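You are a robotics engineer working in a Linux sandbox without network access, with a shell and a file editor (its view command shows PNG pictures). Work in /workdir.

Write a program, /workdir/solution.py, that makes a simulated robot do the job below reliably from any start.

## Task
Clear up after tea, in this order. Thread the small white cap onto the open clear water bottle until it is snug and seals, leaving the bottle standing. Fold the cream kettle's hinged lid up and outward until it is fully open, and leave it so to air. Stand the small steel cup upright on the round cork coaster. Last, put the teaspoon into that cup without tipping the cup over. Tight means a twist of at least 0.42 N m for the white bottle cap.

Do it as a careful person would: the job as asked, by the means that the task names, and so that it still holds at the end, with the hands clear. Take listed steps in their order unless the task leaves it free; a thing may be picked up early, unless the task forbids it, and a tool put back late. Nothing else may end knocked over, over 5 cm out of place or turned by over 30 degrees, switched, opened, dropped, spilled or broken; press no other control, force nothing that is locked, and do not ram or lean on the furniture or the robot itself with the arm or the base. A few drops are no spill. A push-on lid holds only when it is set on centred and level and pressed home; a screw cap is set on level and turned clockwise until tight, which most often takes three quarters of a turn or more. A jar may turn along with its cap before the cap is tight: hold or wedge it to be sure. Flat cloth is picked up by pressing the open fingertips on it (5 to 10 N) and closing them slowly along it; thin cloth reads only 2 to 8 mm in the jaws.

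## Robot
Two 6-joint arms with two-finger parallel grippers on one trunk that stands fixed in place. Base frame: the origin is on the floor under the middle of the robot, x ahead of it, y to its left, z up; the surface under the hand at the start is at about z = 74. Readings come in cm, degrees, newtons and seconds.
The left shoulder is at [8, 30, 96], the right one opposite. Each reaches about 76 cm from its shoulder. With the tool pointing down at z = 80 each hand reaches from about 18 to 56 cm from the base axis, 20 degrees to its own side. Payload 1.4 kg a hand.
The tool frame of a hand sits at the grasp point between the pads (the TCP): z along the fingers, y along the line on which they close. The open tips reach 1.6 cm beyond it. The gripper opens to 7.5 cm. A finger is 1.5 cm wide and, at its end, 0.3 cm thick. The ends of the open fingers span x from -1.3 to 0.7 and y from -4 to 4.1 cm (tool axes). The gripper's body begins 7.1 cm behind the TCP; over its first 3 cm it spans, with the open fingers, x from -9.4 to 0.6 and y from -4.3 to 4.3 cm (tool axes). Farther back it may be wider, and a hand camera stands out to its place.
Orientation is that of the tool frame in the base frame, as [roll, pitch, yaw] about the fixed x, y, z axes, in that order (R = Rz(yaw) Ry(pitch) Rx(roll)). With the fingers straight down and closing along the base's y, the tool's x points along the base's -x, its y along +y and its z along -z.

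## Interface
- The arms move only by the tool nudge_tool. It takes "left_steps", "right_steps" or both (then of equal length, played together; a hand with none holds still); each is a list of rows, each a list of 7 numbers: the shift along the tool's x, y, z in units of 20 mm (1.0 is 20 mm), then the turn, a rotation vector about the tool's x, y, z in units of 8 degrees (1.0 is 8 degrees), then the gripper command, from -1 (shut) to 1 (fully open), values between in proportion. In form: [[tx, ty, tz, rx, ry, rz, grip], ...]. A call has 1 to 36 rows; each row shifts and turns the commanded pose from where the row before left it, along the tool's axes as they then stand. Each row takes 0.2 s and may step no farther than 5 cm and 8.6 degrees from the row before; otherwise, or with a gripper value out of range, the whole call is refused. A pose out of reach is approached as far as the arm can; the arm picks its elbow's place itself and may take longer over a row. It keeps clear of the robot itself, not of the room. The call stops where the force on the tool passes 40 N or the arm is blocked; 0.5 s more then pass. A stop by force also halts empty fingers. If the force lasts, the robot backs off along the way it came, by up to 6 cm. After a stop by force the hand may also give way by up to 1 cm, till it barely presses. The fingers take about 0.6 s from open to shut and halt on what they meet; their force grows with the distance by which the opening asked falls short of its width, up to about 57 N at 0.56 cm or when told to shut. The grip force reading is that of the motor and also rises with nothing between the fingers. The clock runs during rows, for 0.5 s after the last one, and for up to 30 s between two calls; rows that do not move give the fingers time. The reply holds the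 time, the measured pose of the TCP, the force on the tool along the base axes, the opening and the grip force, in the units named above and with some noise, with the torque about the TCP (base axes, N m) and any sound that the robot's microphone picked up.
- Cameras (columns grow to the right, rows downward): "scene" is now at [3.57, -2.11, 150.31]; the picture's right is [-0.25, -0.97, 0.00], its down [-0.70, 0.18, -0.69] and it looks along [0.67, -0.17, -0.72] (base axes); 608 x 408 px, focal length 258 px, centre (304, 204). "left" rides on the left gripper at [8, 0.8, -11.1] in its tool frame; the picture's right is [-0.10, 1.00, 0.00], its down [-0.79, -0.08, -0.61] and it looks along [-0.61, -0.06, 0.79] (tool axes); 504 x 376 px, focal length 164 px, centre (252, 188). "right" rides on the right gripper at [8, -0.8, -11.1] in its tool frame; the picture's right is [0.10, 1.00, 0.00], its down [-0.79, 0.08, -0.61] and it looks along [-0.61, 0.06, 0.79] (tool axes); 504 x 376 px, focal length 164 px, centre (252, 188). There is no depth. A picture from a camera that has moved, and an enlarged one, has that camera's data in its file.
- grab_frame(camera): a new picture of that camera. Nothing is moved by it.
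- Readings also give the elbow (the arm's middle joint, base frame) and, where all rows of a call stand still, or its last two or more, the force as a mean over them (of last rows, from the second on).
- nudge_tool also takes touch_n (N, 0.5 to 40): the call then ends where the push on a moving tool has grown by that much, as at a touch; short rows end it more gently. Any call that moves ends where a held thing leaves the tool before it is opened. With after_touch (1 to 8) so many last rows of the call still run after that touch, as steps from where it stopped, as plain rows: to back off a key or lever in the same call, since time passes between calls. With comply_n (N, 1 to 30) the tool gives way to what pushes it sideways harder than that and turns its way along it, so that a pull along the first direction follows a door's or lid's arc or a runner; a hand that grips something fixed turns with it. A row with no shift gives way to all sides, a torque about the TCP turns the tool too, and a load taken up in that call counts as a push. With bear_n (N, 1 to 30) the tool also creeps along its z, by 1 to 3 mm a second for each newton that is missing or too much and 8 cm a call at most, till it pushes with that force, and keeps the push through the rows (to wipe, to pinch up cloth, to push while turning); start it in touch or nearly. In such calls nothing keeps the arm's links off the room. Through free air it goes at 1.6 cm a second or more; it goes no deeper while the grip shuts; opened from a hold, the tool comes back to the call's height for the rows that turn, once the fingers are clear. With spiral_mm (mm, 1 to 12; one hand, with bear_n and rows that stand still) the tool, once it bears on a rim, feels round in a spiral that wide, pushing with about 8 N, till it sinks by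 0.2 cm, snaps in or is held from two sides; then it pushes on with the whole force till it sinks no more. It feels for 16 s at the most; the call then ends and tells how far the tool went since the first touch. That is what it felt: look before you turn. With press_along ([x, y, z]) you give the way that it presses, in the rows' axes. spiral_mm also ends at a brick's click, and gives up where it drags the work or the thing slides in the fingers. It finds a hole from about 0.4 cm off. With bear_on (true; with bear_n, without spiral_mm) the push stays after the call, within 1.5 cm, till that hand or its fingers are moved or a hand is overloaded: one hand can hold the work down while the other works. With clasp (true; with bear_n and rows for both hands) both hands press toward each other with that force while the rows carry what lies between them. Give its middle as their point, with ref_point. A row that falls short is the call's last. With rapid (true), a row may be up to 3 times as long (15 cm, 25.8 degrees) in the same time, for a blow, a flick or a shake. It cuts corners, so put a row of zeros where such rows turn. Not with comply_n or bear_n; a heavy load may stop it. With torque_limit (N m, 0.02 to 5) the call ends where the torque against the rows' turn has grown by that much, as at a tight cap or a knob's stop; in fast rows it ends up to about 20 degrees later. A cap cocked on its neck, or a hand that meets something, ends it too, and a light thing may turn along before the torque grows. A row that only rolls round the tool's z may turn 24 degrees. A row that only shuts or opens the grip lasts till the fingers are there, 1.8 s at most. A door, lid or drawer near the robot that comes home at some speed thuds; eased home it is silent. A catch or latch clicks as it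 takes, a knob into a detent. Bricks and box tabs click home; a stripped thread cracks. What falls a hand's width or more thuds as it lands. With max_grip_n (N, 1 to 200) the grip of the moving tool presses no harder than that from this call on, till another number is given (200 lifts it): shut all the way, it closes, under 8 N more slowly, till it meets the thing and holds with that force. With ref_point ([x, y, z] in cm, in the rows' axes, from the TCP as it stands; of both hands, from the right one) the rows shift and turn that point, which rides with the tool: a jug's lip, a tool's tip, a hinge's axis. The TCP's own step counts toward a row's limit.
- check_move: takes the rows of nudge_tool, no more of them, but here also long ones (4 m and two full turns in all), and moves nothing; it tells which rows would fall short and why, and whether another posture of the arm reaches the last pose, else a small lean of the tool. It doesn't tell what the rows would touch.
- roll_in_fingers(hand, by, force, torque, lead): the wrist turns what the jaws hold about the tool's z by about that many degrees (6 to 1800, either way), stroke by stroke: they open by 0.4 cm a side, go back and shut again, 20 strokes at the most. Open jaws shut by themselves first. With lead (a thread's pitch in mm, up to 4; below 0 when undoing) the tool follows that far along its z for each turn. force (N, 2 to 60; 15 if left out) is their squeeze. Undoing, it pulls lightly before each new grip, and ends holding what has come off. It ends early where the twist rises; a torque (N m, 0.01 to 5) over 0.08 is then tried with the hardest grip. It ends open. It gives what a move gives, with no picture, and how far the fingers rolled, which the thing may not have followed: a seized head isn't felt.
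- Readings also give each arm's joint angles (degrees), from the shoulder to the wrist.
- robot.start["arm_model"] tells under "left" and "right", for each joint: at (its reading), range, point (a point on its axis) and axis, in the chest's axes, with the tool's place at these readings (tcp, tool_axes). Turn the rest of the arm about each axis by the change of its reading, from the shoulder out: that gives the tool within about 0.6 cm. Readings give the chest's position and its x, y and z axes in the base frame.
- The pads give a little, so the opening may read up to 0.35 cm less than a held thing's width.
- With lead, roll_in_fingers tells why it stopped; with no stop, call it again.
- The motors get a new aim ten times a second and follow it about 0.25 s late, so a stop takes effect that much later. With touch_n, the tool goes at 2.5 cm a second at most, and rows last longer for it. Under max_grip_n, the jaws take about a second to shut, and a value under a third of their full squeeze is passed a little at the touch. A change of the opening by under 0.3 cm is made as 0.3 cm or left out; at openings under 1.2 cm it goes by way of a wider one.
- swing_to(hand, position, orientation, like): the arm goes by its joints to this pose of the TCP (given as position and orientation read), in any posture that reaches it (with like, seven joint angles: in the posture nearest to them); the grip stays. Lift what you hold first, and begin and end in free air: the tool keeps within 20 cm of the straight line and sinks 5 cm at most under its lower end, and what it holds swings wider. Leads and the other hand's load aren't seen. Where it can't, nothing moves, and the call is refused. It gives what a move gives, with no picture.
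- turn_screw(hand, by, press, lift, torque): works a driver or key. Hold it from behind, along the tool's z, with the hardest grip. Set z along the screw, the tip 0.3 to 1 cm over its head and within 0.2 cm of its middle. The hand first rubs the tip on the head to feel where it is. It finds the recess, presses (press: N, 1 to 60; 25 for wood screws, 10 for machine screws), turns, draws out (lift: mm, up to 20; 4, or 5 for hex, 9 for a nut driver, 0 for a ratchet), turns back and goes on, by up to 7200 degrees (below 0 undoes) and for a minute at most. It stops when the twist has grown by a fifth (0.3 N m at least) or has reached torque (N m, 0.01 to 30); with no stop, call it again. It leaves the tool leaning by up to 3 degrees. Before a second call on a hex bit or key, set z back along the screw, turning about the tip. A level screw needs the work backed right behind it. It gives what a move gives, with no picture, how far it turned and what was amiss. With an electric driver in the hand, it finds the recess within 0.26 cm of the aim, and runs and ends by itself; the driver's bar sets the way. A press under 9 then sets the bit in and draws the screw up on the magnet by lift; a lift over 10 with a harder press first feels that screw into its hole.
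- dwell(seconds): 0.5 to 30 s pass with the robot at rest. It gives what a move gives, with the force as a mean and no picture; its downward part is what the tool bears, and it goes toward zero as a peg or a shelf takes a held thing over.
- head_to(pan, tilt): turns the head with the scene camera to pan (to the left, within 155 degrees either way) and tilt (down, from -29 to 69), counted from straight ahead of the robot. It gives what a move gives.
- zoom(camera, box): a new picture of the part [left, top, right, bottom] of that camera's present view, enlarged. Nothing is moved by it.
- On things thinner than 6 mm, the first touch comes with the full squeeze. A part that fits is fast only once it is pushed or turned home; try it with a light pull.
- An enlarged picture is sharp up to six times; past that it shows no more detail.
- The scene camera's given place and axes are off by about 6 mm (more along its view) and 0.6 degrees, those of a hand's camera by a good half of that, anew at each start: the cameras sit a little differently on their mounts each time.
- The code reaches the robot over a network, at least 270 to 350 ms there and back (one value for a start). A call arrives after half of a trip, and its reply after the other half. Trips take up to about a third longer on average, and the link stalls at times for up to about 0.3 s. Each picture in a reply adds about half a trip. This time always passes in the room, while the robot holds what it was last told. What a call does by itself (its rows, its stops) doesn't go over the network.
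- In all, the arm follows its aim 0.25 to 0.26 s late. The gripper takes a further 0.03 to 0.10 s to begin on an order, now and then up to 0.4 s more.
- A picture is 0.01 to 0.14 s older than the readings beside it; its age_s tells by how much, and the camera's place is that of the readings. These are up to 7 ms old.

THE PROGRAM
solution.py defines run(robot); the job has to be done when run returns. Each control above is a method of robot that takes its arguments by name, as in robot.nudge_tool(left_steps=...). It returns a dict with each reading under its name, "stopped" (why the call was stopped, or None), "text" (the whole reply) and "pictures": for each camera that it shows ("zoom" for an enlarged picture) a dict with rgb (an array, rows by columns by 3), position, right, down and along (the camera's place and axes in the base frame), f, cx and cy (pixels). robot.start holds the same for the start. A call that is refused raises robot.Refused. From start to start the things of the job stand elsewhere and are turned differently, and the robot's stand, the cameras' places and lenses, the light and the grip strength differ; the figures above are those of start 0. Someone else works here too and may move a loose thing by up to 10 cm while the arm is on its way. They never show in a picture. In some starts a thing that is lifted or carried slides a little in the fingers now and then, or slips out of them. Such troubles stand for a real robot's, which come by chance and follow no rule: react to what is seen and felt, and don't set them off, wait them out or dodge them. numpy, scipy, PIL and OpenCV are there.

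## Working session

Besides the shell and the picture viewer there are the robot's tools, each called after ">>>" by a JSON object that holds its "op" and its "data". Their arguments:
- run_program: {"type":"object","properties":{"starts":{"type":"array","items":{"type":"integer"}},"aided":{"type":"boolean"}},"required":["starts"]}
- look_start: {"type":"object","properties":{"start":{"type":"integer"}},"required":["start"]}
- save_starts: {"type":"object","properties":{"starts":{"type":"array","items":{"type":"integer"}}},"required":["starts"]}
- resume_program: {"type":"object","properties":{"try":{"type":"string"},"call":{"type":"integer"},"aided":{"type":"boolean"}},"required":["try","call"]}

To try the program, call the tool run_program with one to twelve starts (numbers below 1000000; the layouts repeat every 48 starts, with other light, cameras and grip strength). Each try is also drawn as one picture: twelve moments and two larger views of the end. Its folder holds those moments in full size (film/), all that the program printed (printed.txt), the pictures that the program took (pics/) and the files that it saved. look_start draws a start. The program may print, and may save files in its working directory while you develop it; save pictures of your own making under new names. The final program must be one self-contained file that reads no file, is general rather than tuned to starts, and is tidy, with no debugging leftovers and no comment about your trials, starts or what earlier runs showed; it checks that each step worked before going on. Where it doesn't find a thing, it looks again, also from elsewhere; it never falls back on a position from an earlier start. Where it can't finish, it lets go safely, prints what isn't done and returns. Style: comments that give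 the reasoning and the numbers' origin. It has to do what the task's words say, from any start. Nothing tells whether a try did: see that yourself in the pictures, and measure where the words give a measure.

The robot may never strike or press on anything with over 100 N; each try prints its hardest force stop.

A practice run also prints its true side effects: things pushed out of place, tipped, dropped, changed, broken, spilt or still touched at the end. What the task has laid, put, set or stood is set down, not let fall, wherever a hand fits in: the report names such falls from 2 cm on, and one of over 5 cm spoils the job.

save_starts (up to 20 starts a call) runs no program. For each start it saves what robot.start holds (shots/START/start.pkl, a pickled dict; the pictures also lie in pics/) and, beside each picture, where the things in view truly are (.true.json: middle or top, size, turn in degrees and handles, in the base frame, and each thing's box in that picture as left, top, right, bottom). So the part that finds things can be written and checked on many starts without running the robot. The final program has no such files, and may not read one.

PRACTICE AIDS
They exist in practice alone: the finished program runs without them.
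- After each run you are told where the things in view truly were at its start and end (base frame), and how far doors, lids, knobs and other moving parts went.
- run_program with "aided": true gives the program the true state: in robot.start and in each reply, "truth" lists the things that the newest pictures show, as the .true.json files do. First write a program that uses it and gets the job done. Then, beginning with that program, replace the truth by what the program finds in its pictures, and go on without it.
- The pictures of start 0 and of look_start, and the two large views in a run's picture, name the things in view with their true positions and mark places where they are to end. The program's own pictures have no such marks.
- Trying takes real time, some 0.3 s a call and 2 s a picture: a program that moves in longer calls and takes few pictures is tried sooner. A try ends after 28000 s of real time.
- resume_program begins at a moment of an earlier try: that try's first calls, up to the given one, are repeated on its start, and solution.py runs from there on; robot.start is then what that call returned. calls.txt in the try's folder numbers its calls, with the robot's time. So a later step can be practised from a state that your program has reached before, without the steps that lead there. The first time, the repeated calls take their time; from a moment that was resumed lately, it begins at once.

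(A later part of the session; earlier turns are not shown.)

```bash
cd /workdir && cat dev/src/40_things.py dev/src/50_hand.py
```

```text
# ---------------------------------------------------------------------------- things

def ring(radius, z, x=0.0, length=None):
    """Points round a level circle, or round an ellipse with the half `length` along x."""
    return level(np.arange(0, 360, 7.5)) * [length or radius, radius, 0] + [x, 0, z]


def lathe(*profile):
    return np.vstack([ring(radius, z) for radius, z in profile])


def mirrored(*points):
    return np.vstack([points, np.array(points) * [1, -1, 1]])


class Shape:
    """A thing's look in its own frame (origin under its middle, x along its heading).

    Its outline is that of convex `pieces`; `posts` (x, radius, height) cover it as an obstacle.
    It is searched for by the `colour` that lies `inset` inside the outline of its `mark`.
    """

    def __init__(self, colour, pieces, posts, mark=None, inset=0.5, is_round=True, any_edge=False):
        self.colour, self.pieces, self.posts = colour, pieces, posts
        self.mark, self.inset, self.is_round, self.any_edge = mark or pieces, inset, is_round, any_edge


# All sizes were measured in calibrated close-ups.
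BOTTLE_HEIGHT, CAP_HEIGHT, CUP_HEIGHT, COASTER_HEIGHT = 17.9, 1.7, 5.2, 0.6
CUP_RADIUS, COASTER_RADIUS = 3.9, 5.0
NECK = lathe((2.0, 15.2), (1.95, BOTTLE_HEIGHT))
BOTTLE = Shape("clear", [lathe((3.15, 0), (3.47, 0.8), (3.52, 12.8), (3.24, 14.0), (2.64, 15.2)), NECK],
               [(0, 3.45, 14.5), (0, 2.2, BOTTLE_HEIGHT + 0.4)])
CAP_SEAT = 16.95  # the height of the cap's lower edge on the start of the thread; tight, it is 0.5 lower
CAPPED_BOTTLE = Shape("clear", BOTTLE.pieces + [lathe((2.18, CAP_SEAT - 0.5), (2.18, CAP_SEAT + 1.2))], BOTTLE.posts)
CAP = Shape("white", [lathe((2.18, 0), (2.18, CAP_HEIGHT))], [(0, 2.2, CAP_HEIGHT)])
COASTER = Shape("cork", [lathe((COASTER_RADIUS, 0), (COASTER_RADIUS, COASTER_HEIGHT))],
                [(0, COASTER_RADIUS, COASTER_HEIGHT)])
# The cup's outer wall mirrors what it stands on, so only its rim and inside show.
CUP = Shape("grey", [ring(CUP_RADIUS, CUP_HEIGHT)], [(0, CUP_RADIUS, CUP_HEIGHT)])
SPOON = Shape("other", [mirrored([-7, 0.3, 0.3], [-6.6, 0.47, 0.3], [-4, 0.42, 0.6]),
                        mirrored([-4, 0.42, 0.6], [2.4, 0.22, 1.2]), ring(1.45, 1.2, 4.65, 2.35)],
              [(-5.5, 1.5, 0.8), (-2.5, 1.5, 1.2), (0.5, 1.5, 1.4), (4.6, 2.4, 1.4)], inset=0.25, is_round=False)
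# The kettle heads from its spout to its handle, which is a tube round the given (x, z). Its outline
# runs along its black foot, not the table. Once open, the lid stands before the handle.
KNOB, HINGE = np.array([-1.25, 0, 22.3]), np.array([6.25, 0, 19.9])
HANDLE = np.vstack([lathe((0.4, -1.1), (0.9, -0.7), (1.18, 0), (0.9, 0.7), (0.4, 1.1)) + [x, 0, z]
                    for x, z in ((6.5, 18.5), (9.9, 18.5), (11.7, 17.4), (12.4, 15), (12.6, 7), (11.5, 5.3), (8, 4.4))])
KETTLE = Shape("lid", [lathe((8.0, 1.65), (7.95, 3.0), (6.0, 20.2)), HANDLE],
               [(0, 8.0, 6), (0, 7.5, 13), (0, 6.7, 21), (-6.3, 2.4, 20), (KNOB[0], 1.4, 23.1), (10, 4.0, 20)],
               mark=[ring(6.0, 20.0), mirrored([-8.2, 0.5, 19.6], [-4.5, 3.9, 19.6]), HANDLE[HANDLE[:, 2] > 16]],
               is_round=False, any_edge=True)
OPEN_KETTLE = Shape("lid", [lathe((8.0, 1.65), (7.95, 3.0), (6.0, 19.4))], KETTLE.posts + [(6.0, 6.0, 31.5)], any_edge=True)

SHAPES = {"kettle": KETTLE, "bottle": BOTTLE, "coaster": COASTER, "cup": CUP, "spoon": SPOON, "cap": CAP}

# The ways in which a thing on the table can be off, each scaled by how far it may be.
SHIFTED_AND_TURNED = np.diag([3.0, 3.0, 0, 0, 0, 20.0])
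SHIFTED = SHIFTED_AND_TURNED[:2]


def hulls(view, pieces):
    return [piece[cv2.convexHull(view.project(piece).astype(np.float32), returnPoints=False).ravel()]
            for piece in pieces]


def outline(view, pieces, spacing):
    """Points along the outline that the view has of convex pieces, and the outward normals there."""
    rims = hulls(view, pieces)
    points, normals = [], []
    for rim in rims:
        edges = np.roll(rim, -1, 0) - rim
        across = np.cross(edges, rim - view.pose.p)
        run = np.r_[0, np.cumsum(np.linalg.norm(across, axis=1) / np.linalg.norm(rim - view.pose.p, axis=1))]
        at = np.arange(spacing / 2, run[-1], spacing)
        k = np.searchsorted(run, at) - 1
        along = rim[k] + edges[k] * ((at - run[k]) / np.diff(run)[k])[:, None]
        outward = across[k] / np.linalg.norm(across[k], axis=1, keepdims=True)
        free = np.ones(len(at), bool)
        for other in rims:
            if other is not rim:
                walls = np.cross(np.roll(other, -1, 0) - other, other - view.pose.p)
                free &= ((along + 0.1 * outward - view.pose.p) @ walls.T > 0).any(1)
        points.append(along[free])
        normals.append(outward[free])
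    return np.vstack(points), np.vstack(normals)


class Thing:
    """A shape at a pose. A picture has `shown` a share of its outline, and confirmed the share `fit` of that."""

    def __init__(self, shape, pose, fit=0.0, shown=0.0):
        self.shape, self.pose, self.fit, self.shown = shape, pose, fit, shown

    @property
    def p(self):
        return self.pose.p

    @property
    def is_there(self):
        return self.fit > 0.6 and self.shown > 0.25

    @property
    def is_gone(self):
        """Its place is in plain view, and it isn't there."""
        return self.shown > 0.4 and not self.is_there

    def pieces(self):
        return [self.pose.at(piece) for piece in self.shape.pieces]

    def points(self):
        return np.vstack(self.pieces())

    def posts(self):
        tops = [(self.pose.at([x, 0, height]), radius) for x, radius, height in self.shape.posts]
        return [(x, y, radius, top) for (x, y, top), radius in tops]

    def hide(self, view):
        """Masks it in a view, so that it isn't taken for the edge of something else."""
        for x, y, radius, top in self.posts():
            view.hide_hull(lathe((radius, self.p[2]), (radius, top)) + [x, y, 0])

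    def edges(self, view, reach, any_edge):
        """The outline's visible points and normals, and how far outward the picture has its edge there."""
        points, normals = outline(view, self.pieces(), 0.25)
        steps = np.linspace(-1.5, 1.5, 37) * reach
        pixels = view.project(points[:, None] + steps[:, None] * normals[:, None])
        seen = sample(view.seen, pixels) > 0.99
        drop = view.edge_strength(pixels, any_edge) * cv2.erode(seen.astype(np.uint8), np.ones((1, 7), np.uint8))
        best = (drop * np.exp(-0.25 * (steps / reach) ** 2)).argmax(1)
        near = np.maximum(drop, 0) ** 2 * (np.abs(np.arange(37) - best[:, None]) <= 3)
        offset = near @ steps / (near.sum(1) + 1e-9)
        shown = seen[:, 14:23].all(1)
        return points[shown], normals[shown], np.where(drop.max(1) > 0.12, offset, 9.0)[shown], shown.mean()

    def fitted(self, view, ways=None, reach=1.0, any_edge=False):
        """The thing moved along `ways` till its outline lies on edges of the view, sought within about `reach`."""
        if ways is None:
            ways = SHIFTED if self.shape.is_round else SHIFTED_AND_TURNED
        thing, amounts = self, np.zeros(len(ways))
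        for reach in np.maximum(reach * np.array([1, 1, 0.6, 0.4, 0.25, 0.25]), 0.25):
            points, normals, offsets, shown = thing.edges(view, reach, any_edge or self.shape.any_edge)
            slopes = np.hstack([normals, np.radians(np.cross(points - thing.p, normals))]) @ ways.T
            change = np.zeros(len(ways))
            for scale in reach * np.array([1.5, 0.8, 0.4, 0.25, 0.25]):
                weights = (offsets < 9) / (1 + ((offsets - slopes @ change) / scale) ** 2) ** 2 / 0.15 ** 2
                change = np.linalg.solve(slopes.T * weights @ slopes + np.eye(len(ways)),
                                         slopes.T * weights @ offsets - amounts)
            amounts += change
            agree = np.abs(offsets - slopes @ change) < 0.15
            thing = Thing(self.shape, self.pose.corrected(amounts @ ways), agree.sum() / max(len(agree), 20), shown)
        return thing


def scan(view, shape, spots, count=3):
    """The likeliest few places for a shape among the spots: its colour inside its outline, none outside."""
    colour = view.colours[shape.colour]
    spots = spots[(np.abs(view.project(spots) / view.size - 0.5) < 0.6).all(1)]
    spots = spots[(spots - view.pose.p + 24 * UP * (shape is KETTLE)) @ view.pose.R[:, 2] > 8]
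    if not len(spots):
        return []
    middle = spots.mean(0)
    facing = bearing(middle - view.pose.p)
    points, normals = outline(view, [Pose(middle, about(2, facing)).at(piece) for piece in shape.mark], 0.8)
    inner, outer = ((points + way * normals - middle) @ about(2, facing) for way in (-shape.inset, 0.6))
    core = view.project(spots + inner[:, 2].mean() * UP)
    spots = spots[sample(colour, core) + 1 - sample(view.seen, core) > 0.3]
    turns = [0] if shape.is_round else np.arange(0, 360, 6.0)
    scores = np.zeros((len(turns), len(spots)))
    for k, turn in enumerate(turns if len(spots) else []):
        poses = Pose(spots[:, None], about(2, bearing(spots - view.pose.p) + turn)[:, None])
        inside, outside = view.project(poses.at(inner)), view.project(poses.at(outer))
        seen = sample(view.seen, inside) * sample(view.seen, outside)
        contrast = sample(colour, inside) - sample(colour, outside)
        scores[k] = (contrast * seen).sum(1) / np.maximum(seen.sum(1), 0.7 * len(inner))
    best = []
    while len(best) < count and scores.size and scores.max() > 0.15:
        k, n = np.unravel_index(scores.argmax(), scores.shape)
        heading = bearing(spots[n] - view.pose.p) + turns[k]
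        best.append(Thing(shape, Pose(spots[n], about(2, heading)), scores[k, n]))
        scores[:, np.linalg.norm(spots - spots[n], axis=1) < 3] = 0
    return best


# ---------------------------------------------------------------------------- one arm

class Setback(Exception):
    """An attempt didn't work; the step looks again and starts over."""


# What parts an arm from its readings: six joint offsets, the shift and tilt of its base, the wrist's
# sag at a level hand, and the shift and turn of its camera. The spreads follow the robot's data.
ERROR_USUAL = np.r_[np.zeros(11), 0.5, np.zeros(6)]
ERROR_SPREAD = np.array([1, 1, 1, 3, 3, 3, 0.8, 0.8, 0.2, 0.8, 0.8, 0.15, 0.3, 0.3, 0.3, 0.35, 0.35, 0.35])
# Measured on the joints: the lag (degrees) at which each begins to move, and its stiffness (N m a degree).
FRICTION = np.array([0.2, 0.6, 0.42, 0.38, 0.27, 0.27])
STIFFNESS = np.array([1.4, 1.4, 1.4, 0.18, 0.18, 0.18])


class Load:
    """A thing in the fingers: its pose in the tool's frame, where it was taken, and how wide it is there."""

    def __init__(self, name, held, home, width):
        self.name, self.held, self.home, self.width = name, held, home, width
        self.shape = SHAPES[name]

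    def balls(self):
        return np.array([[*self.held.at([x, 0, height / 2]), radius] for x, radius, height in self.shape.posts])

    def upright(self, place, heading):
        """The tool's pose, with this heading, that has the thing stand at `place`."""
        tool = self.held.inverse()
        return Pose(place, about(2, heading - heading_of(tool.R))) @ tool


class Arm:
    """Moves one arm in true coordinates, that is, with its calibrated errors taken out."""

    def __init__(self, rig, hand):
        self.rig, self.hand = rig, hand
        self.errors = ERROR_USUAL.copy()
        self.mount = self.read.inverse() @ View(rig.readings["pictures"][hand]).given
        self.sightings = []  # joint angles, rays and table points of each registered picture
        self.command, self.grip = self.read, 1.0
        self.engaged = False  # the fingers are on or round something
        self.load = None
        self.random = np.random.default_rng(0)

    @property
    def read(self):
        angles = self.rig.readings[self.hand + "_orientation"]
        return Pose(self.rig.readings[self.hand + "_position"],
                    Rotation.from_euler("xyz", angles, degrees=True).as_matrix())

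    @property
    def q(self):
        return inverse(self.hand, self.read)

    @property
    def pose(self):
        return self.true_pose(self.q)

    @property
    def gap(self):
        return self.rig.readings[self.hand + "_finger_gap"]

    @property
    def torque(self):
        return self.rig.readings[self.hand + "_ft_torque"]

    def base(self, errors):
        R = turned([errors[9], errors[10], 0])
        return Pose(ARM_BASE[self.hand] + errors[6:9] - R @ ARM_BASE[self.hand], R)

    @staticmethod
    def offsets(q, errors):
        sag = errors[11] * np.sin(np.radians(q[..., 1:4].sum(-1, keepdims=True)))
        return errors[:6] + sag * np.eye(6)[3]

    def true_pose(self, q, errors=None):
        errors = self.errors if errors is None else errors
        return self.base(errors) @ forward(self.hand, q + self.offsets(q, errors))

    def camera(self, q, errors=None):
        errors = self.errors if errors is None else errors
        return self.true_pose(q, errors) @ self.mount.corrected(errors[12:])

    def joints(self, pose):
        """The joint readings at which the tool truly has this pose."""
        q = inverse(self.hand, self.base(self.errors).inverse() @ pose)
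        return q - self.offsets(q, self.errors)

    def slack(self, q):
        """Room to the ends of the joints' ranges, for the motors and for the links alike."""
        return np.minimum(slack(q), slack(q + self.offsets(q, self.errors)))

    def balls(self, q=None, gap=None):
        q = self.q if q is None else q
        middles, radii = arm_balls(self.hand, q + self.offsets(q, self.errors), self.gap if gap is None else gap,
                                   self.load and self.load.balls())
        return self.base(self.errors).at(middles), radii

    def room(self, q, gap=None, but=(), touch=(), other_arm=None):
        """Clearance of the arm at joint angles q from the table, the robot itself and the known things.

        Things named in `but` don't count; those in `touch`, and the "table", don't count for the fingers.
        """
        middles, radii = self.balls(q, gap)
        is_finger = np.arange(len(radii)) < FINGER_COUNT
        gaps = {name: gap_to_posts(middles, thing.posts()) for name, thing in self.rig.things.items() if name not in but}
        gaps["table"], gaps["trunk"] = middles[..., 2] - TABLE, gap_to_trunk(middles)
        gaps["arm"] = gap_to_balls(middles, *(other_arm or self.rig.arms[OTHER[self.hand]].balls()))
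        return np.min([gap - radii + 3.0 * is_finger * (name in touch) for name, gap in gaps.items()], 0).min(-1)

    def margin(self, poses, **how):
        """How safe true poses are, in cm of room; past 2 degrees left in a joint, 2 more count as 1 cm."""
        q = self.joints(poses)
        return np.minimum(self.room(q, **how), self.slack(q) / 2 - 1)

    def stretch(self, *poses):
        """The cost, like 0 to 2 cm of margin, of needing a straight arm, which has no reach to spare for corrections."""
        return 2 * ramp(np.min([self.joints(pose)[..., 2] for pose in poses], 0) - ELBOW_STRAIGHT, 35, 0)

    def follow(self, way, push=None, **options):
        """Takes the joints through the readings `way`, a row each; returns why it was stopped, or None.

        Each joint's command runs ahead of it by its friction, and by what it takes to `push`.
        """
        last, commands = self.q, []
        lead = np.clip(inverse(self.hand, self.command) - last, -FRICTION, FRICTION)
        for q in way:
            lead, last = np.clip(lead + 8 * (q - last), -FRICTION, FRICTION), q
            commands.append(forward(self.hand, q + lead + (0 if push is None else self.give(q, push))))
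        return self.send(commands, **options)

    def send(self, commands, **options):
        """Plays commanded poses as rows; returns why it was stopped, or None."""
        longer = 3 if options.get("rapid") else 1
        path = between_poses([self.command] + commands, 4.7 * longer, 8.2 * longer)
        for first in range(0, len(path) - 1, 36):
            part = path[first:first + 37]
            rows = [[*(a.R.T @ (b.p - a.p) / 2).tolist(), *(turn_of(a.R.T @ b.R) / 8).tolist(), self.grip]
                    for a, b in zip(part, part[1:])]
            reply = self.rig.call("nudge_tool", **{self.hand + "_steps": rows}, **options)
            stopped, self.command = reply["stopped"], part[-1]
            if stopped or "out of reach" in reply["text"]:
                for arm in self.rig.arms.values() if stopped else [self]:  # a stop cuts both arms' commands short
                    arm.rest()
            self.feel_load(stopped)
            if stopped:
                return stopped
        return None

    def rest(self):
        """Makes the command known again, as rows only add to it: a swing to the present pose sets it outright."""
        now = self.rig.call("dwell", seconds=0.5)
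        self.command = self.read
        with suppress(Setback):
            self.rig.call("swing_to", hand=self.hand, position=now[self.hand + "_position"],
                          orientation=now[self.hand + "_orientation"], like=now[self.hand + "_joint angles"])

    def give(self, q, push):
        """How far the joints give under a force (N) and a torque (N m) of the tool, in base axes."""
        here = forward(self.hand, q)
        slopes = np.array([here.error_to(forward(self.hand, q + 0.1 * step)) * 10 for step in np.eye(6)])
        return slopes @ (np.asarray(push) * np.repeat([np.degrees(0.01), 1], 3)) / STIFFNESS

    def pushing(self, q, force):
        """The command that makes the tool, held at joint angles q, push with this force."""
        return forward(self.hand, q + self.give(q, np.r_[force, 0, 0, 0]))

    def slide(self, *poses, step=1.5, turn=5.0, **options):
        """Straight through true poses, by at most `step` cm and `turn` degrees in 0.2 s."""
        return self.follow([self.joints(pose) for pose in between_poses([self.pose, *poses], step, turn)[1:]], **options)

    def glide(self, way):
        """Follows a way through free air. There, how the joints lag shows where the command truly lies."""
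        before = way[-2] if len(way) > 1 else self.q
        if self.follow(way) or self.pose.distance(self.true_pose(way[-1])) > 2:
            self.rest()
            raise Setback(f"the {self.hand} hand was held up on its way")
        lead = inverse(self.hand, self.command) - self.q
        moving = (np.abs(way[-1] - before) > 0.3) & (np.abs(self.q - before) > 0.15)
        lead = np.where(moving, (lead + FRICTION * np.sign(way[-1] - before)) / 2, lead)
        self.command = forward(self.hand, self.q + np.clip(lead, -FRICTION - 0.2, FRICTION + 0.2))

    def reach(self, pose, within=0.15, step=1.5):
        """Straight through free air to a true pose.

        The motors scatter by about 1 mm, and by twice that in height, so it may take tries.
        """
        for _ in range(6):
            self.glide([self.joints(on) for on in between_poses([self.pose, pose], step, 5.0)[1:]])
            if np.linalg.norm(self.pose.error_to(pose) * [1, 1, 0.5, 0.08, 0.08, 0.08]) < within:
                break

    def jaws(self, gap, squeeze=None):
        """Sets the opening; with `squeeze` (N) the jaws shut and hold with that force."""
        self.grip = float(np.clip(2 * gap / OPEN - 1, -1, 1))
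        options = {} if squeeze is None else {"max_grip_n": squeeze}
        self.rig.call("nudge_tool", **{self.hand + "_steps": [[0.0] * 6 + [self.grip]]}, **options)

    def let_go(self, gap):
        self.slide(self.pose)  # takes the strain out of the joints, which would else fling the thing
        self.jaws(gap)

    def withdraw(self, gap=None):
        """Opens to `gap`, if it is given, and backs off along the fingers till they are clear."""
        self.load = None
        if gap is not None:
            self.let_go(gap)
        self.engaged = False
        self.slide(self.pose.shifted(-7 * self.pose.R[:, 2]), step=1.0)

    def feel_load(self, stopped):
        """Notices a load that has slipped out. Till it is seen again, it is taken to lie below the hand.

        A spoon that has only rolled onto its flat side still keeps the jaws 2 mm apart.
        """
        if self.load and (self.gap < max(self.load.width - 1.0, 0.1) or "left the tool" in (stopped or "")):
            load, self.load = self.load, None
            pose = self.pose @ load.held
            self.rig.things[load.name] = Thing(load.shape, Pose([*pose.p[:2], TABLE], about(2, heading_of(pose.R))))
            raise Setback(f"the {load.name} slipped out of the fingers")

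    def route(self, goal):
        """Joint angles along a clear way to the joint angles `goal`, or None.

        The way is the shortest through a cloud of random postures, whose links are checked only
        as they are needed. It keeps 2.5 cm clear, less near an end that has less.
        """
        ends = np.array([self.q, goal])
        end_room, end_points = self.room(ends), self.true_pose(ends).p

        def clear(q):
            away = np.linalg.norm(self.true_pose(q).p[:, None] - end_points, axis=-1)
            return self.room(q) >= np.minimum(2.5, (end_room - 0.25 + 0.15 * away).min(-1))

        def between(a, b):
            return np.linspace(a, b, int(np.abs(b - a).max() / 2.5) + 2)

        if clear(between(*ends)).all():
            return between(*ends)
        for spread, count in ((1.0, 300), (2.0, 900)):
            share = np.clip(self.random.uniform(-0.3, 1.3, (count, 1)), 0, 1)
            cloud = ends[0] + share * (ends[1] - ends[0])
            cloud += spread * self.random.normal(0, [12, 16, 16, 16, 10, 15], (count, 6)) * self.random.uniform(0.2, 1, (count, 1))
            tips = self.true_pose(cloud).p
            # Over the part of the table whose things are known, and not toward the robot's own trunk.
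            fit = (self.slack(cloud) > 2) & (tips[:, 0] > 20) & (np.abs(tips[:, 1]) < 45) & clear(cloud)
            nodes = np.vstack([ends, cloud[fit]])
            cost = np.linalg.norm((nodes[:, None] - nodes) * [1, 1, 0.7, 0.5, 0.4, 0.25], axis=-1) ** 1.15
            checked = set()
            for _ in range(400):
                length, before = dijkstra(cost, indices=1, return_predecessors=True)
                if not np.isfinite(length[0]):
                    break
                way = [0]
                while way[-1] != 1:
                    way.append(before[way[-1]])
                legs = list(zip(way, way[1:]))
                blocked = [leg for leg in legs if leg not in checked and not clear(between(*nodes[list(leg)])).all()]
                if not blocked:
                    return np.vstack([between(*nodes[list(leg)]) for leg in legs])
                checked.update(legs)
                for a, b in blocked:
                    cost[a, b] = cost[b, a] = 0
        return None

    def travel(self, pose, step=3.0):
        """Goes to a pose in free air, round whatever is in the way."""
        way = self.route(self.joints(pose))
        if way is None:
            raise Setback(f"no clear way for the {self.hand} hand")
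        path, kept = forward(self.hand, way), [0]
        for k in range(1, len(way) - 1):
            if path[kept[-1]].distance(path[k + 1], per_degree=step / 7) > step:
                kept.append(k)
        self.glide(way[kept[1:] + [len(way) - 1]])
        if self.pose.distance(pose) > 0.4:
            self.reach(pose, within=0.4)

    def park(self):
        """Back and outward, where the arm hides nothing on the table from the head."""
        pose = Pose([27, 38 * SIDE[self.hand], 97], aim(15 * SIDE[self.hand]))
        if self.pose.distance(pose) > 3:
            self.travel(pose)

    def grain_misses(self, errors, ground=None):
        """How far, under these errors, the registered pictures' grain lies from where it belongs."""
        cameras = self.camera(np.array([seen[0] for seen in self.sightings]), errors)
        misses = []
        for k, (_, rays, points) in enumerate(self.sightings):
            points = points if ground is None else ground(points)
            # The angle is what is measured: 1 mm at 20 cm is about what the model leaves over.
            scale = 0.005 * np.linalg.norm(points - cameras.p[k], axis=1, keepdims=True) + 0.1
            misses.append(((on_table(cameras[k], rays) - points)[:, :2] / scale).ravel())
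        return misses

    def refit(self):
        """Fits the errors to all registered pictures; the newest, nearest to the work, counts most."""
        def misses(errors):
            *older, newest = self.grain_misses(errors)
            return np.concatenate(older + [2.5 * newest, (errors - ERROR_USUAL) / ERROR_SPREAD])

        self.errors = least_squares(misses, self.errors, x_scale=ERROR_SPREAD, max_nfev=6).x
```

```bash
cd /workdir && cat dev/src/60_rig.py dev/src/65_find.py dev/src/68_carry.py
```

```text
# ---------------------------------------------------------------------------- the whole robot

class Rig:
    """The robot, its calibration and what it knows of the table."""

    def __init__(self, robot):
        self.robot, self.readings = robot, robot.start
        self.things = {}  # where each thing that stands free was last seen
        self.cap = "off"  # then "on" the bottle's neck, then "tight"
        self.cap_turn = 0.0  # how far it has been screwed on
        self.arms = {hand: Arm(self, hand) for hand in SIDE}
        self.head_error = np.zeros(6)
        self.whole = {}  # the newest whole picture of each camera
        self.chart = None

    def call(self, name, **arguments):
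        try:
            reply = getattr(self.robot, name)(**arguments)
        except self.robot.Refused as refusal:
            raise Setback(f"the robot refused {name}: {refusal}") from refusal
        if "left_position" in reply:
            self.readings = reply
        return reply

    def picture(self, camera, box=None):
        """A new view with its true pose, and with the arms masked."""
        if box is None:
            view = self.whole[camera] = View(self.call("grab_frame", camera=camera)["pictures"][camera])
        else:
            view = View(self.call("zoom", camera=camera, box=[float(edge) for edge in box])["pictures"]["zoom"])
            view.wood_tint = view.wood_tint if view.wood_seen else self.whole[camera].wood_tint
        if camera == "scene":
            view.pose = view.given.corrected(self.head_error)
        else:
            view.pose = self.arms[camera].camera(self.arms[camera].q)
        for hand, arm in self.arms.items():
            view.hide_hand(arm.pose, arm.gap)
            if hand != camera:
                view.hide_balls(*arm.balls())
        return view

    def close_up(self, camera, points, margin=1.0):
        """A view enlarged so that it holds the points with `margin` cm to spare."""
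        whole = self.whole[camera]
        pose = whole.pose if camera == "scene" else self.arms[camera].camera(self.arms[camera].q)
        points = np.reshape(points, (-1, 3))
        pixels = whole.project(points, pose)
        spare = margin * whole.f / max(((points - pose.p) @ pose.R[:, 2]).min(), 5)
        low, high = pixels.min(0) - spare, pixels.max(0) + spare
        size = whole.size * np.clip(((high - low) / whole.size).max(), 1 / 6, 1)
        corner = np.clip((low + high - size) / 2, 0, whole.size - size)
        return self.picture(camera, [*corner, *(corner + size)])

    def sight(self, arm, rough=False):
        """A whole picture from a free hand, whose grain also refines that arm's calibration."""
        view = self.picture(arm.hand)
        found = register(self.chart, view, rough)
        if found and (rough or np.linalg.norm(view.pose.error_to(found[0])[:3]) < 1.5):
            some = np.linspace(0, len(found[1]) - 1, min(40, len(found[1]) // 2)).astype(int)
            arm.sightings.append((arm.q, found[1][some], found[2][some]))
            arm.refit()
            view.pose = arm.camera(arm.q)
        return view

    def draw_chart(self, views):
        """Merges the grain in the head's views; sharper views count more."""
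        layers = [(*grain(view), view.f ** 2) for view in views]
        weight = sum(shown * sharp for _, shown, sharp in layers)
        merged = sum(streaks * shown * sharp for streaks, shown, sharp in layers) / (weight + 1)
        self.chart = merged.astype(np.float32), (weight > 0).astype(np.float32)

    def calibrate(self):
        """Finds the errors of both arms and of the head's camera.

        The table's grain is the target: the head charts it, and the hands look at it from postures
        that work all joints. These lie above the bottle's height and short of the kettle.
        """
        for arm in self.arms.values():
            arm.sightings.clear()
            arm.slide(arm.pose.shifted((98 - arm.pose.p[2]) * UP))
            arm.park()
        self.call("head_to", pan=0, tilt=55)
        self.picture("scene")
        views = [self.close_up("scene", [[18, y, TABLE], [18, y + 45, TABLE], [80, y + 22, TABLE]]) for y in (-45, 0)]
        self.draw_chart(views)
        for hand, arm in self.arms.items():
            side = SIDE[hand]
            self.sight(arm, rough=True)
            for x, y, z, heading, lean, bank in ((36, 24, 98, 65, 0, 0), (45, 22, 101, -5, 42, 0),
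                                                 (43, 2, 100, -35, 22, 0), (30, 4, 98, -60, 5, 20),
                                                 (34, 16, 98, -100, 0, 0), (26, 24, 98, -20, 5, -22)):
                arm.travel(Pose([x, y * side, z], aim(heading * side, lean, bank * side)))
                self.sight(arm, rough=True)
            arm.park()
            if len(arm.sightings) < 3:
                raise Setback(f"the {hand} hand's camera shows too little of the table")
        head, arms = views[0].pose, list(self.arms.values())

        def ground(head_error):
            """Where charted points truly lie, if the head's camera is off by so much."""
            return lambda points: on_table(head.corrected(head_error), (points - head.p) @ head.R)

        def misses(x):
            parts = [x[:6] / 0.6]
            for arm, errors in zip(arms, x[6:].reshape(2, -1)):
                parts += arm.grain_misses(errors, ground(x[:6])) + [(errors - ERROR_USUAL) / ERROR_SPREAD]
            return np.concatenate(parts)

        x = least_squares(misses, np.concatenate([np.zeros(6)] + [arm.errors for arm in arms]), max_nfev=10).x
        for arm, errors in zip(arms, x[6:].reshape(2, -1)):
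            arm.errors = errors
            arm.sightings = [(q, rays, ground(x[:6])(points)) for q, rays, points in arm.sightings]
        self.head_error = x[:6]
        for view in views + [self.whole["scene"]]:
            view.pose = view.given.corrected(self.head_error)
        self.draw_chart(views)


    def mask_things(self, view, name, place=None):
        """Masks the loads and the other things; with a `place`, only things that may stand before it."""
        for other_name, other in self.things.items():
            away = np.linalg.norm((other.p - view.pose.p)[:2])
            before = place is None or (other_name != "coaster" and away < np.linalg.norm((place - view.pose.p)[:2]) + 3)
            if other_name != name and before:
                other.hide(view)
        for arm in self.arms.values():
            if arm.load:
                balls = arm.load.balls()
                view.hide_balls(arm.pose.at(balls[:, :3]), balls[:, 3])

    def look(self, name, camera="scene", guess=None, **how):
        """Fits a thing anew in a close-up of the place where it was, or where it is guessed to be."""
        thing = guess or self.things[name]
        view = self.close_up(camera, thing.points(), 2.0)
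        self.mask_things(view, name, thing.p)
        return thing.fitted(view, **how)

    def search(self, name, camera="scene"):
        """Searches all of the table that a camera shows. True if the thing is found; it is then noted."""
        if camera == "scene":
            view = self.close_up(camera, [[18, -40, TABLE], [18, 40, TABLE], [80, 0, TABLE + 23]])
        else:
            view = self.picture(camera)
        self.mask_things(view, name)
        spots = CHART[::2, ::2].reshape(-1, 3)
        spots = spots[(np.hypot(spots[:, 0], spots[:, 1]) < 86) & (np.abs(spots[:, 1]) < 52)]
        coaster = name != "coaster" and self.things.get("coaster")
        for guess in scan(view, SHAPES[name], spots):
            if coaster and np.linalg.norm(guess.p - coaster.p) < COASTER_RADIUS:
                guess.pose = guess.pose.shifted(COASTER_HEIGHT * UP)
            thing = self.look(name, camera, guess) if guess.fit > 0.3 else guess
            # A find takes more proof than a thing in its old place; the spoon's handle alone looks like any strip.
            if thing.fit > 0.7 and thing.shown > (0.8 if name == "spoon" else 0.25):
                log("found", name, camera, thing.p, thing.fit, thing.shown, tr(NAMES[name]))
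                self.things[name] = thing
                return True
        return False

    def spot(self, name, camera="scene"):
        """Looks for a thing where it was and, if it is gone, all over the table. True if its place is known.

        A thing that is merely hidden counts as still there. One that is gone stays noted as an
        obstacle, but unconfirmed.
        """
        if camera != "scene":
            self.sight(self.arms[camera])
        if name in self.things:
            before, now = self.things[name], self.look(name, camera)
            log("spot", name, camera, now.p, now.fit, now.shown, tr(NAMES[name]))
            if now.is_there:
                self.things[name] = now
            elif now.is_gone:
                self.things[name] = Thing(before.shape, before.pose)
        return self.is_known(name) or self.search(name, camera)

    def is_known(self, name):
        return name in self.things and self.things[name].is_there

    def locate(self, name):
        """Where a thing is. If the head doesn't find it, the arms make way, and then look themselves."""
        free = [arm for arm in self.arms.values() if not arm.engaged]
        seen = self.is_known(name)
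        if not seen:
            for arm in free:
                arm.park()
            seen = self.spot(name)
        for x, y, z, heading, lean in ((45, 32, 101, -10, 42), (48, 8, 103, -25, 42), (32, 15, 100, -40, 15)):
            for arm in free:
                lookout = Pose([x, y * SIDE[arm.hand], z], aim(heading * SIDE[arm.hand], lean))
                if not seen and arm.margin(lookout) > 1:
                    arm.travel(lookout)
                    seen = self.spot(name, arm.hand)
                    arm.park()
        if not seen:
            self.things.pop(name, None)
            raise Setback(f"the {name} isn't to be seen")
        return self.things[name]

    def survey(self):
        """Brings the places of all known things up to date, as far as the head sees them."""
        for name in list(self.things):
            self.spot(name)


# ---------------------------------------------------------------------------- taking and carrying

TIP = np.array([-0.3, 0.0, 1.1])  # the middle of the pads' last centimetre, in tool axes


def best_of(margin, cost, what, least=0.3):
    """The candidate with the best trade of margin (up to 2 cm) against cost."""
    score = np.where(margin > least, np.minimum(margin, 2.0) - cost, -np.inf)
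    if not np.isfinite(score.max()):
        raise Setback(f"there is no safe way to {what}")
    return score.argmax()


def pinch(point, heading, lean, bank=0.0):
    """The pose whose fingers straddle `point` and reach down to its height, no lower."""
    angle = np.radians(lean)
    above = 0.5 * np.cos(angle) + 1.0 * np.abs(np.sin(angle))  # from TIP to the ends' lowest corner
    return placing(TIP, point + np.asarray(above)[..., None] * UP, aim(heading, lean, bank))


def look_again(rig, name, cameras, **how):
    """The move, as a pose, that a thing has made since it was last seen, by the first camera that shows it.

    If it is missed, or has moved by more than a nudge, that calls for a new plan.
    """
    before, has_left = rig.things[name], False
    for camera in cameras:
        if camera != "scene":
            rig.sight(rig.arms[camera])
        now = rig.look(name, camera, **how)
        log("again", name, camera, before.p, now.p, now.fit, now.shown, tr(NAMES[name]))
        has_left = has_left or now.is_gone
        if now.is_there:
            rig.things[name], has_left = now, before.pose.distance(now.pose, per_degree=0.15) > 1.5
            break
    if has_left:
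        rig.spot(name, cameras[0])
        raise Setback(f"the {name} isn't where it was")
    return rig.things[name].pose @ before.pose.inverse()


def take(rig, arm, name, grip, gap, widths, squeeze):
    """Picks a thing up from above, watching it on the way down. Held, it keeps the jaws between `widths`."""
    arm.jaws(gap)
    arm.travel(grip.shifted(6 * UP))
    grip = look_again(rig, name, [arm.hand, "scene"]) @ grip
    arm.reach(grip.shifted(2.6 * UP), within=0.2)  # the fingertips are just above even the cup's rim
    grip = look_again(rig, name, [arm.hand, "scene"]) @ grip
    arm.engaged = True
    arm.reach(grip, step=0.6)
    arm.jaws(0, squeeze)
    if not widths[0] < arm.gap < widths[1]:
        raise Setback(f"the {name} isn't between the fingers")
    home = rig.things.pop(name).pose
    arm.load = Load(name, arm.pose.inverse() @ home, home, arm.gap)
    arm.slide(arm.pose.shifted(3 * UP), step=0.8)
    see_load(rig, arm)


def see_load(rig, arm):
    """Sees how the load has slid or swung between the pads, and notes that."""
    load, tool = arm.load, arm.pose
    pose = tool @ load.held
    x, y, z = tool.R.T
    swing = np.r_[np.radians(np.cross(y, pose.p - tool.at(TIP))), y]
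    swing *= load.shape is not CAP  # its outline hardly shows a swing, and the neck will level it
    ways = np.array([0.5 * np.r_[x, 0, 0, 0], 0.15 * np.r_[y, 0, 0, 0], 0.5 * np.r_[z, 0, 0, 0], 5 * swing])
    view = rig.close_up(arm.hand, Thing(load.shape, pose).points(), 2.0)
    fits = [Thing(load.shape, pose.shifted(-drop * UP)).fitted(view, ways, 0.6, any_edge=True) for drop in (0, 0.8)]
    now = fits[1] if fits[1].fit > fits[0].fit + 0.1 else fits[0]
    log("in hand", load.name, arm.gap, [round(f.fit, 2) for f in fits], now.shown, load.held.error_to(tool.inverse() @ now.pose), now.p, tr(NAMES[load.name]))
    if now.fit > 0.75:
        load.held = tool.inverse() @ now.pose


def set_down(rig, arm, place):
    """Lowers the load from just above a place till it stands there, and lets go."""
    load = arm.load
    end = place @ load.held.inverse()
    arm.reach(end.shifted(1.0 * UP))
    arm.slide(end.shifted(-0.4 * UP), step=0.3)  # the soft joints make some 4 N of the 4 mm
    arm.withdraw(min(arm.gap + 2.4, OPEN))
    rig.things[load.name] = Thing(load.shape, place)


def put_back(rig, arm):
    """Sets the load down where it was taken or, if something has come to stand there, near by."""
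    load = arm.load
    dx, dy = grid(range(-12, 13, 2), range(-12, 13, 2))
    places = Pose(load.home.p * [1, 1, 0] + np.column_stack([dx, dy, 0 * dx + TABLE]), about(2, 0 * dx) @ load.home.R)
    posts = [post for thing in rig.things.values() for post in thing.posts()]
    free = np.min([gap_to_posts(places.at([x, 0, 0]), posts) - radius for x, radius, _ in load.shape.posts], 0)
    above = (places @ load.held.inverse()).shifted(3 * UP)
    k = best_of(np.minimum(free, arm.margin(above)), 0.3 * np.hypot(dx, dy), f"put the {load.name} back")
    arm.travel(above[k])
    see_load(rig, arm)
    set_down(rig, arm, places[k])


def clear_hands(rig):
    """Puts back what a hand carries, lets go of what it holds, and parks both arms."""
    for arm in rig.arms.values():
        if arm.load:
            put_back(rig, arm)
        if arm.engaged:
            arm.withdraw(min(arm.gap + 2.4, OPEN))
    for arm in rig.arms.values():
        arm.park()
```

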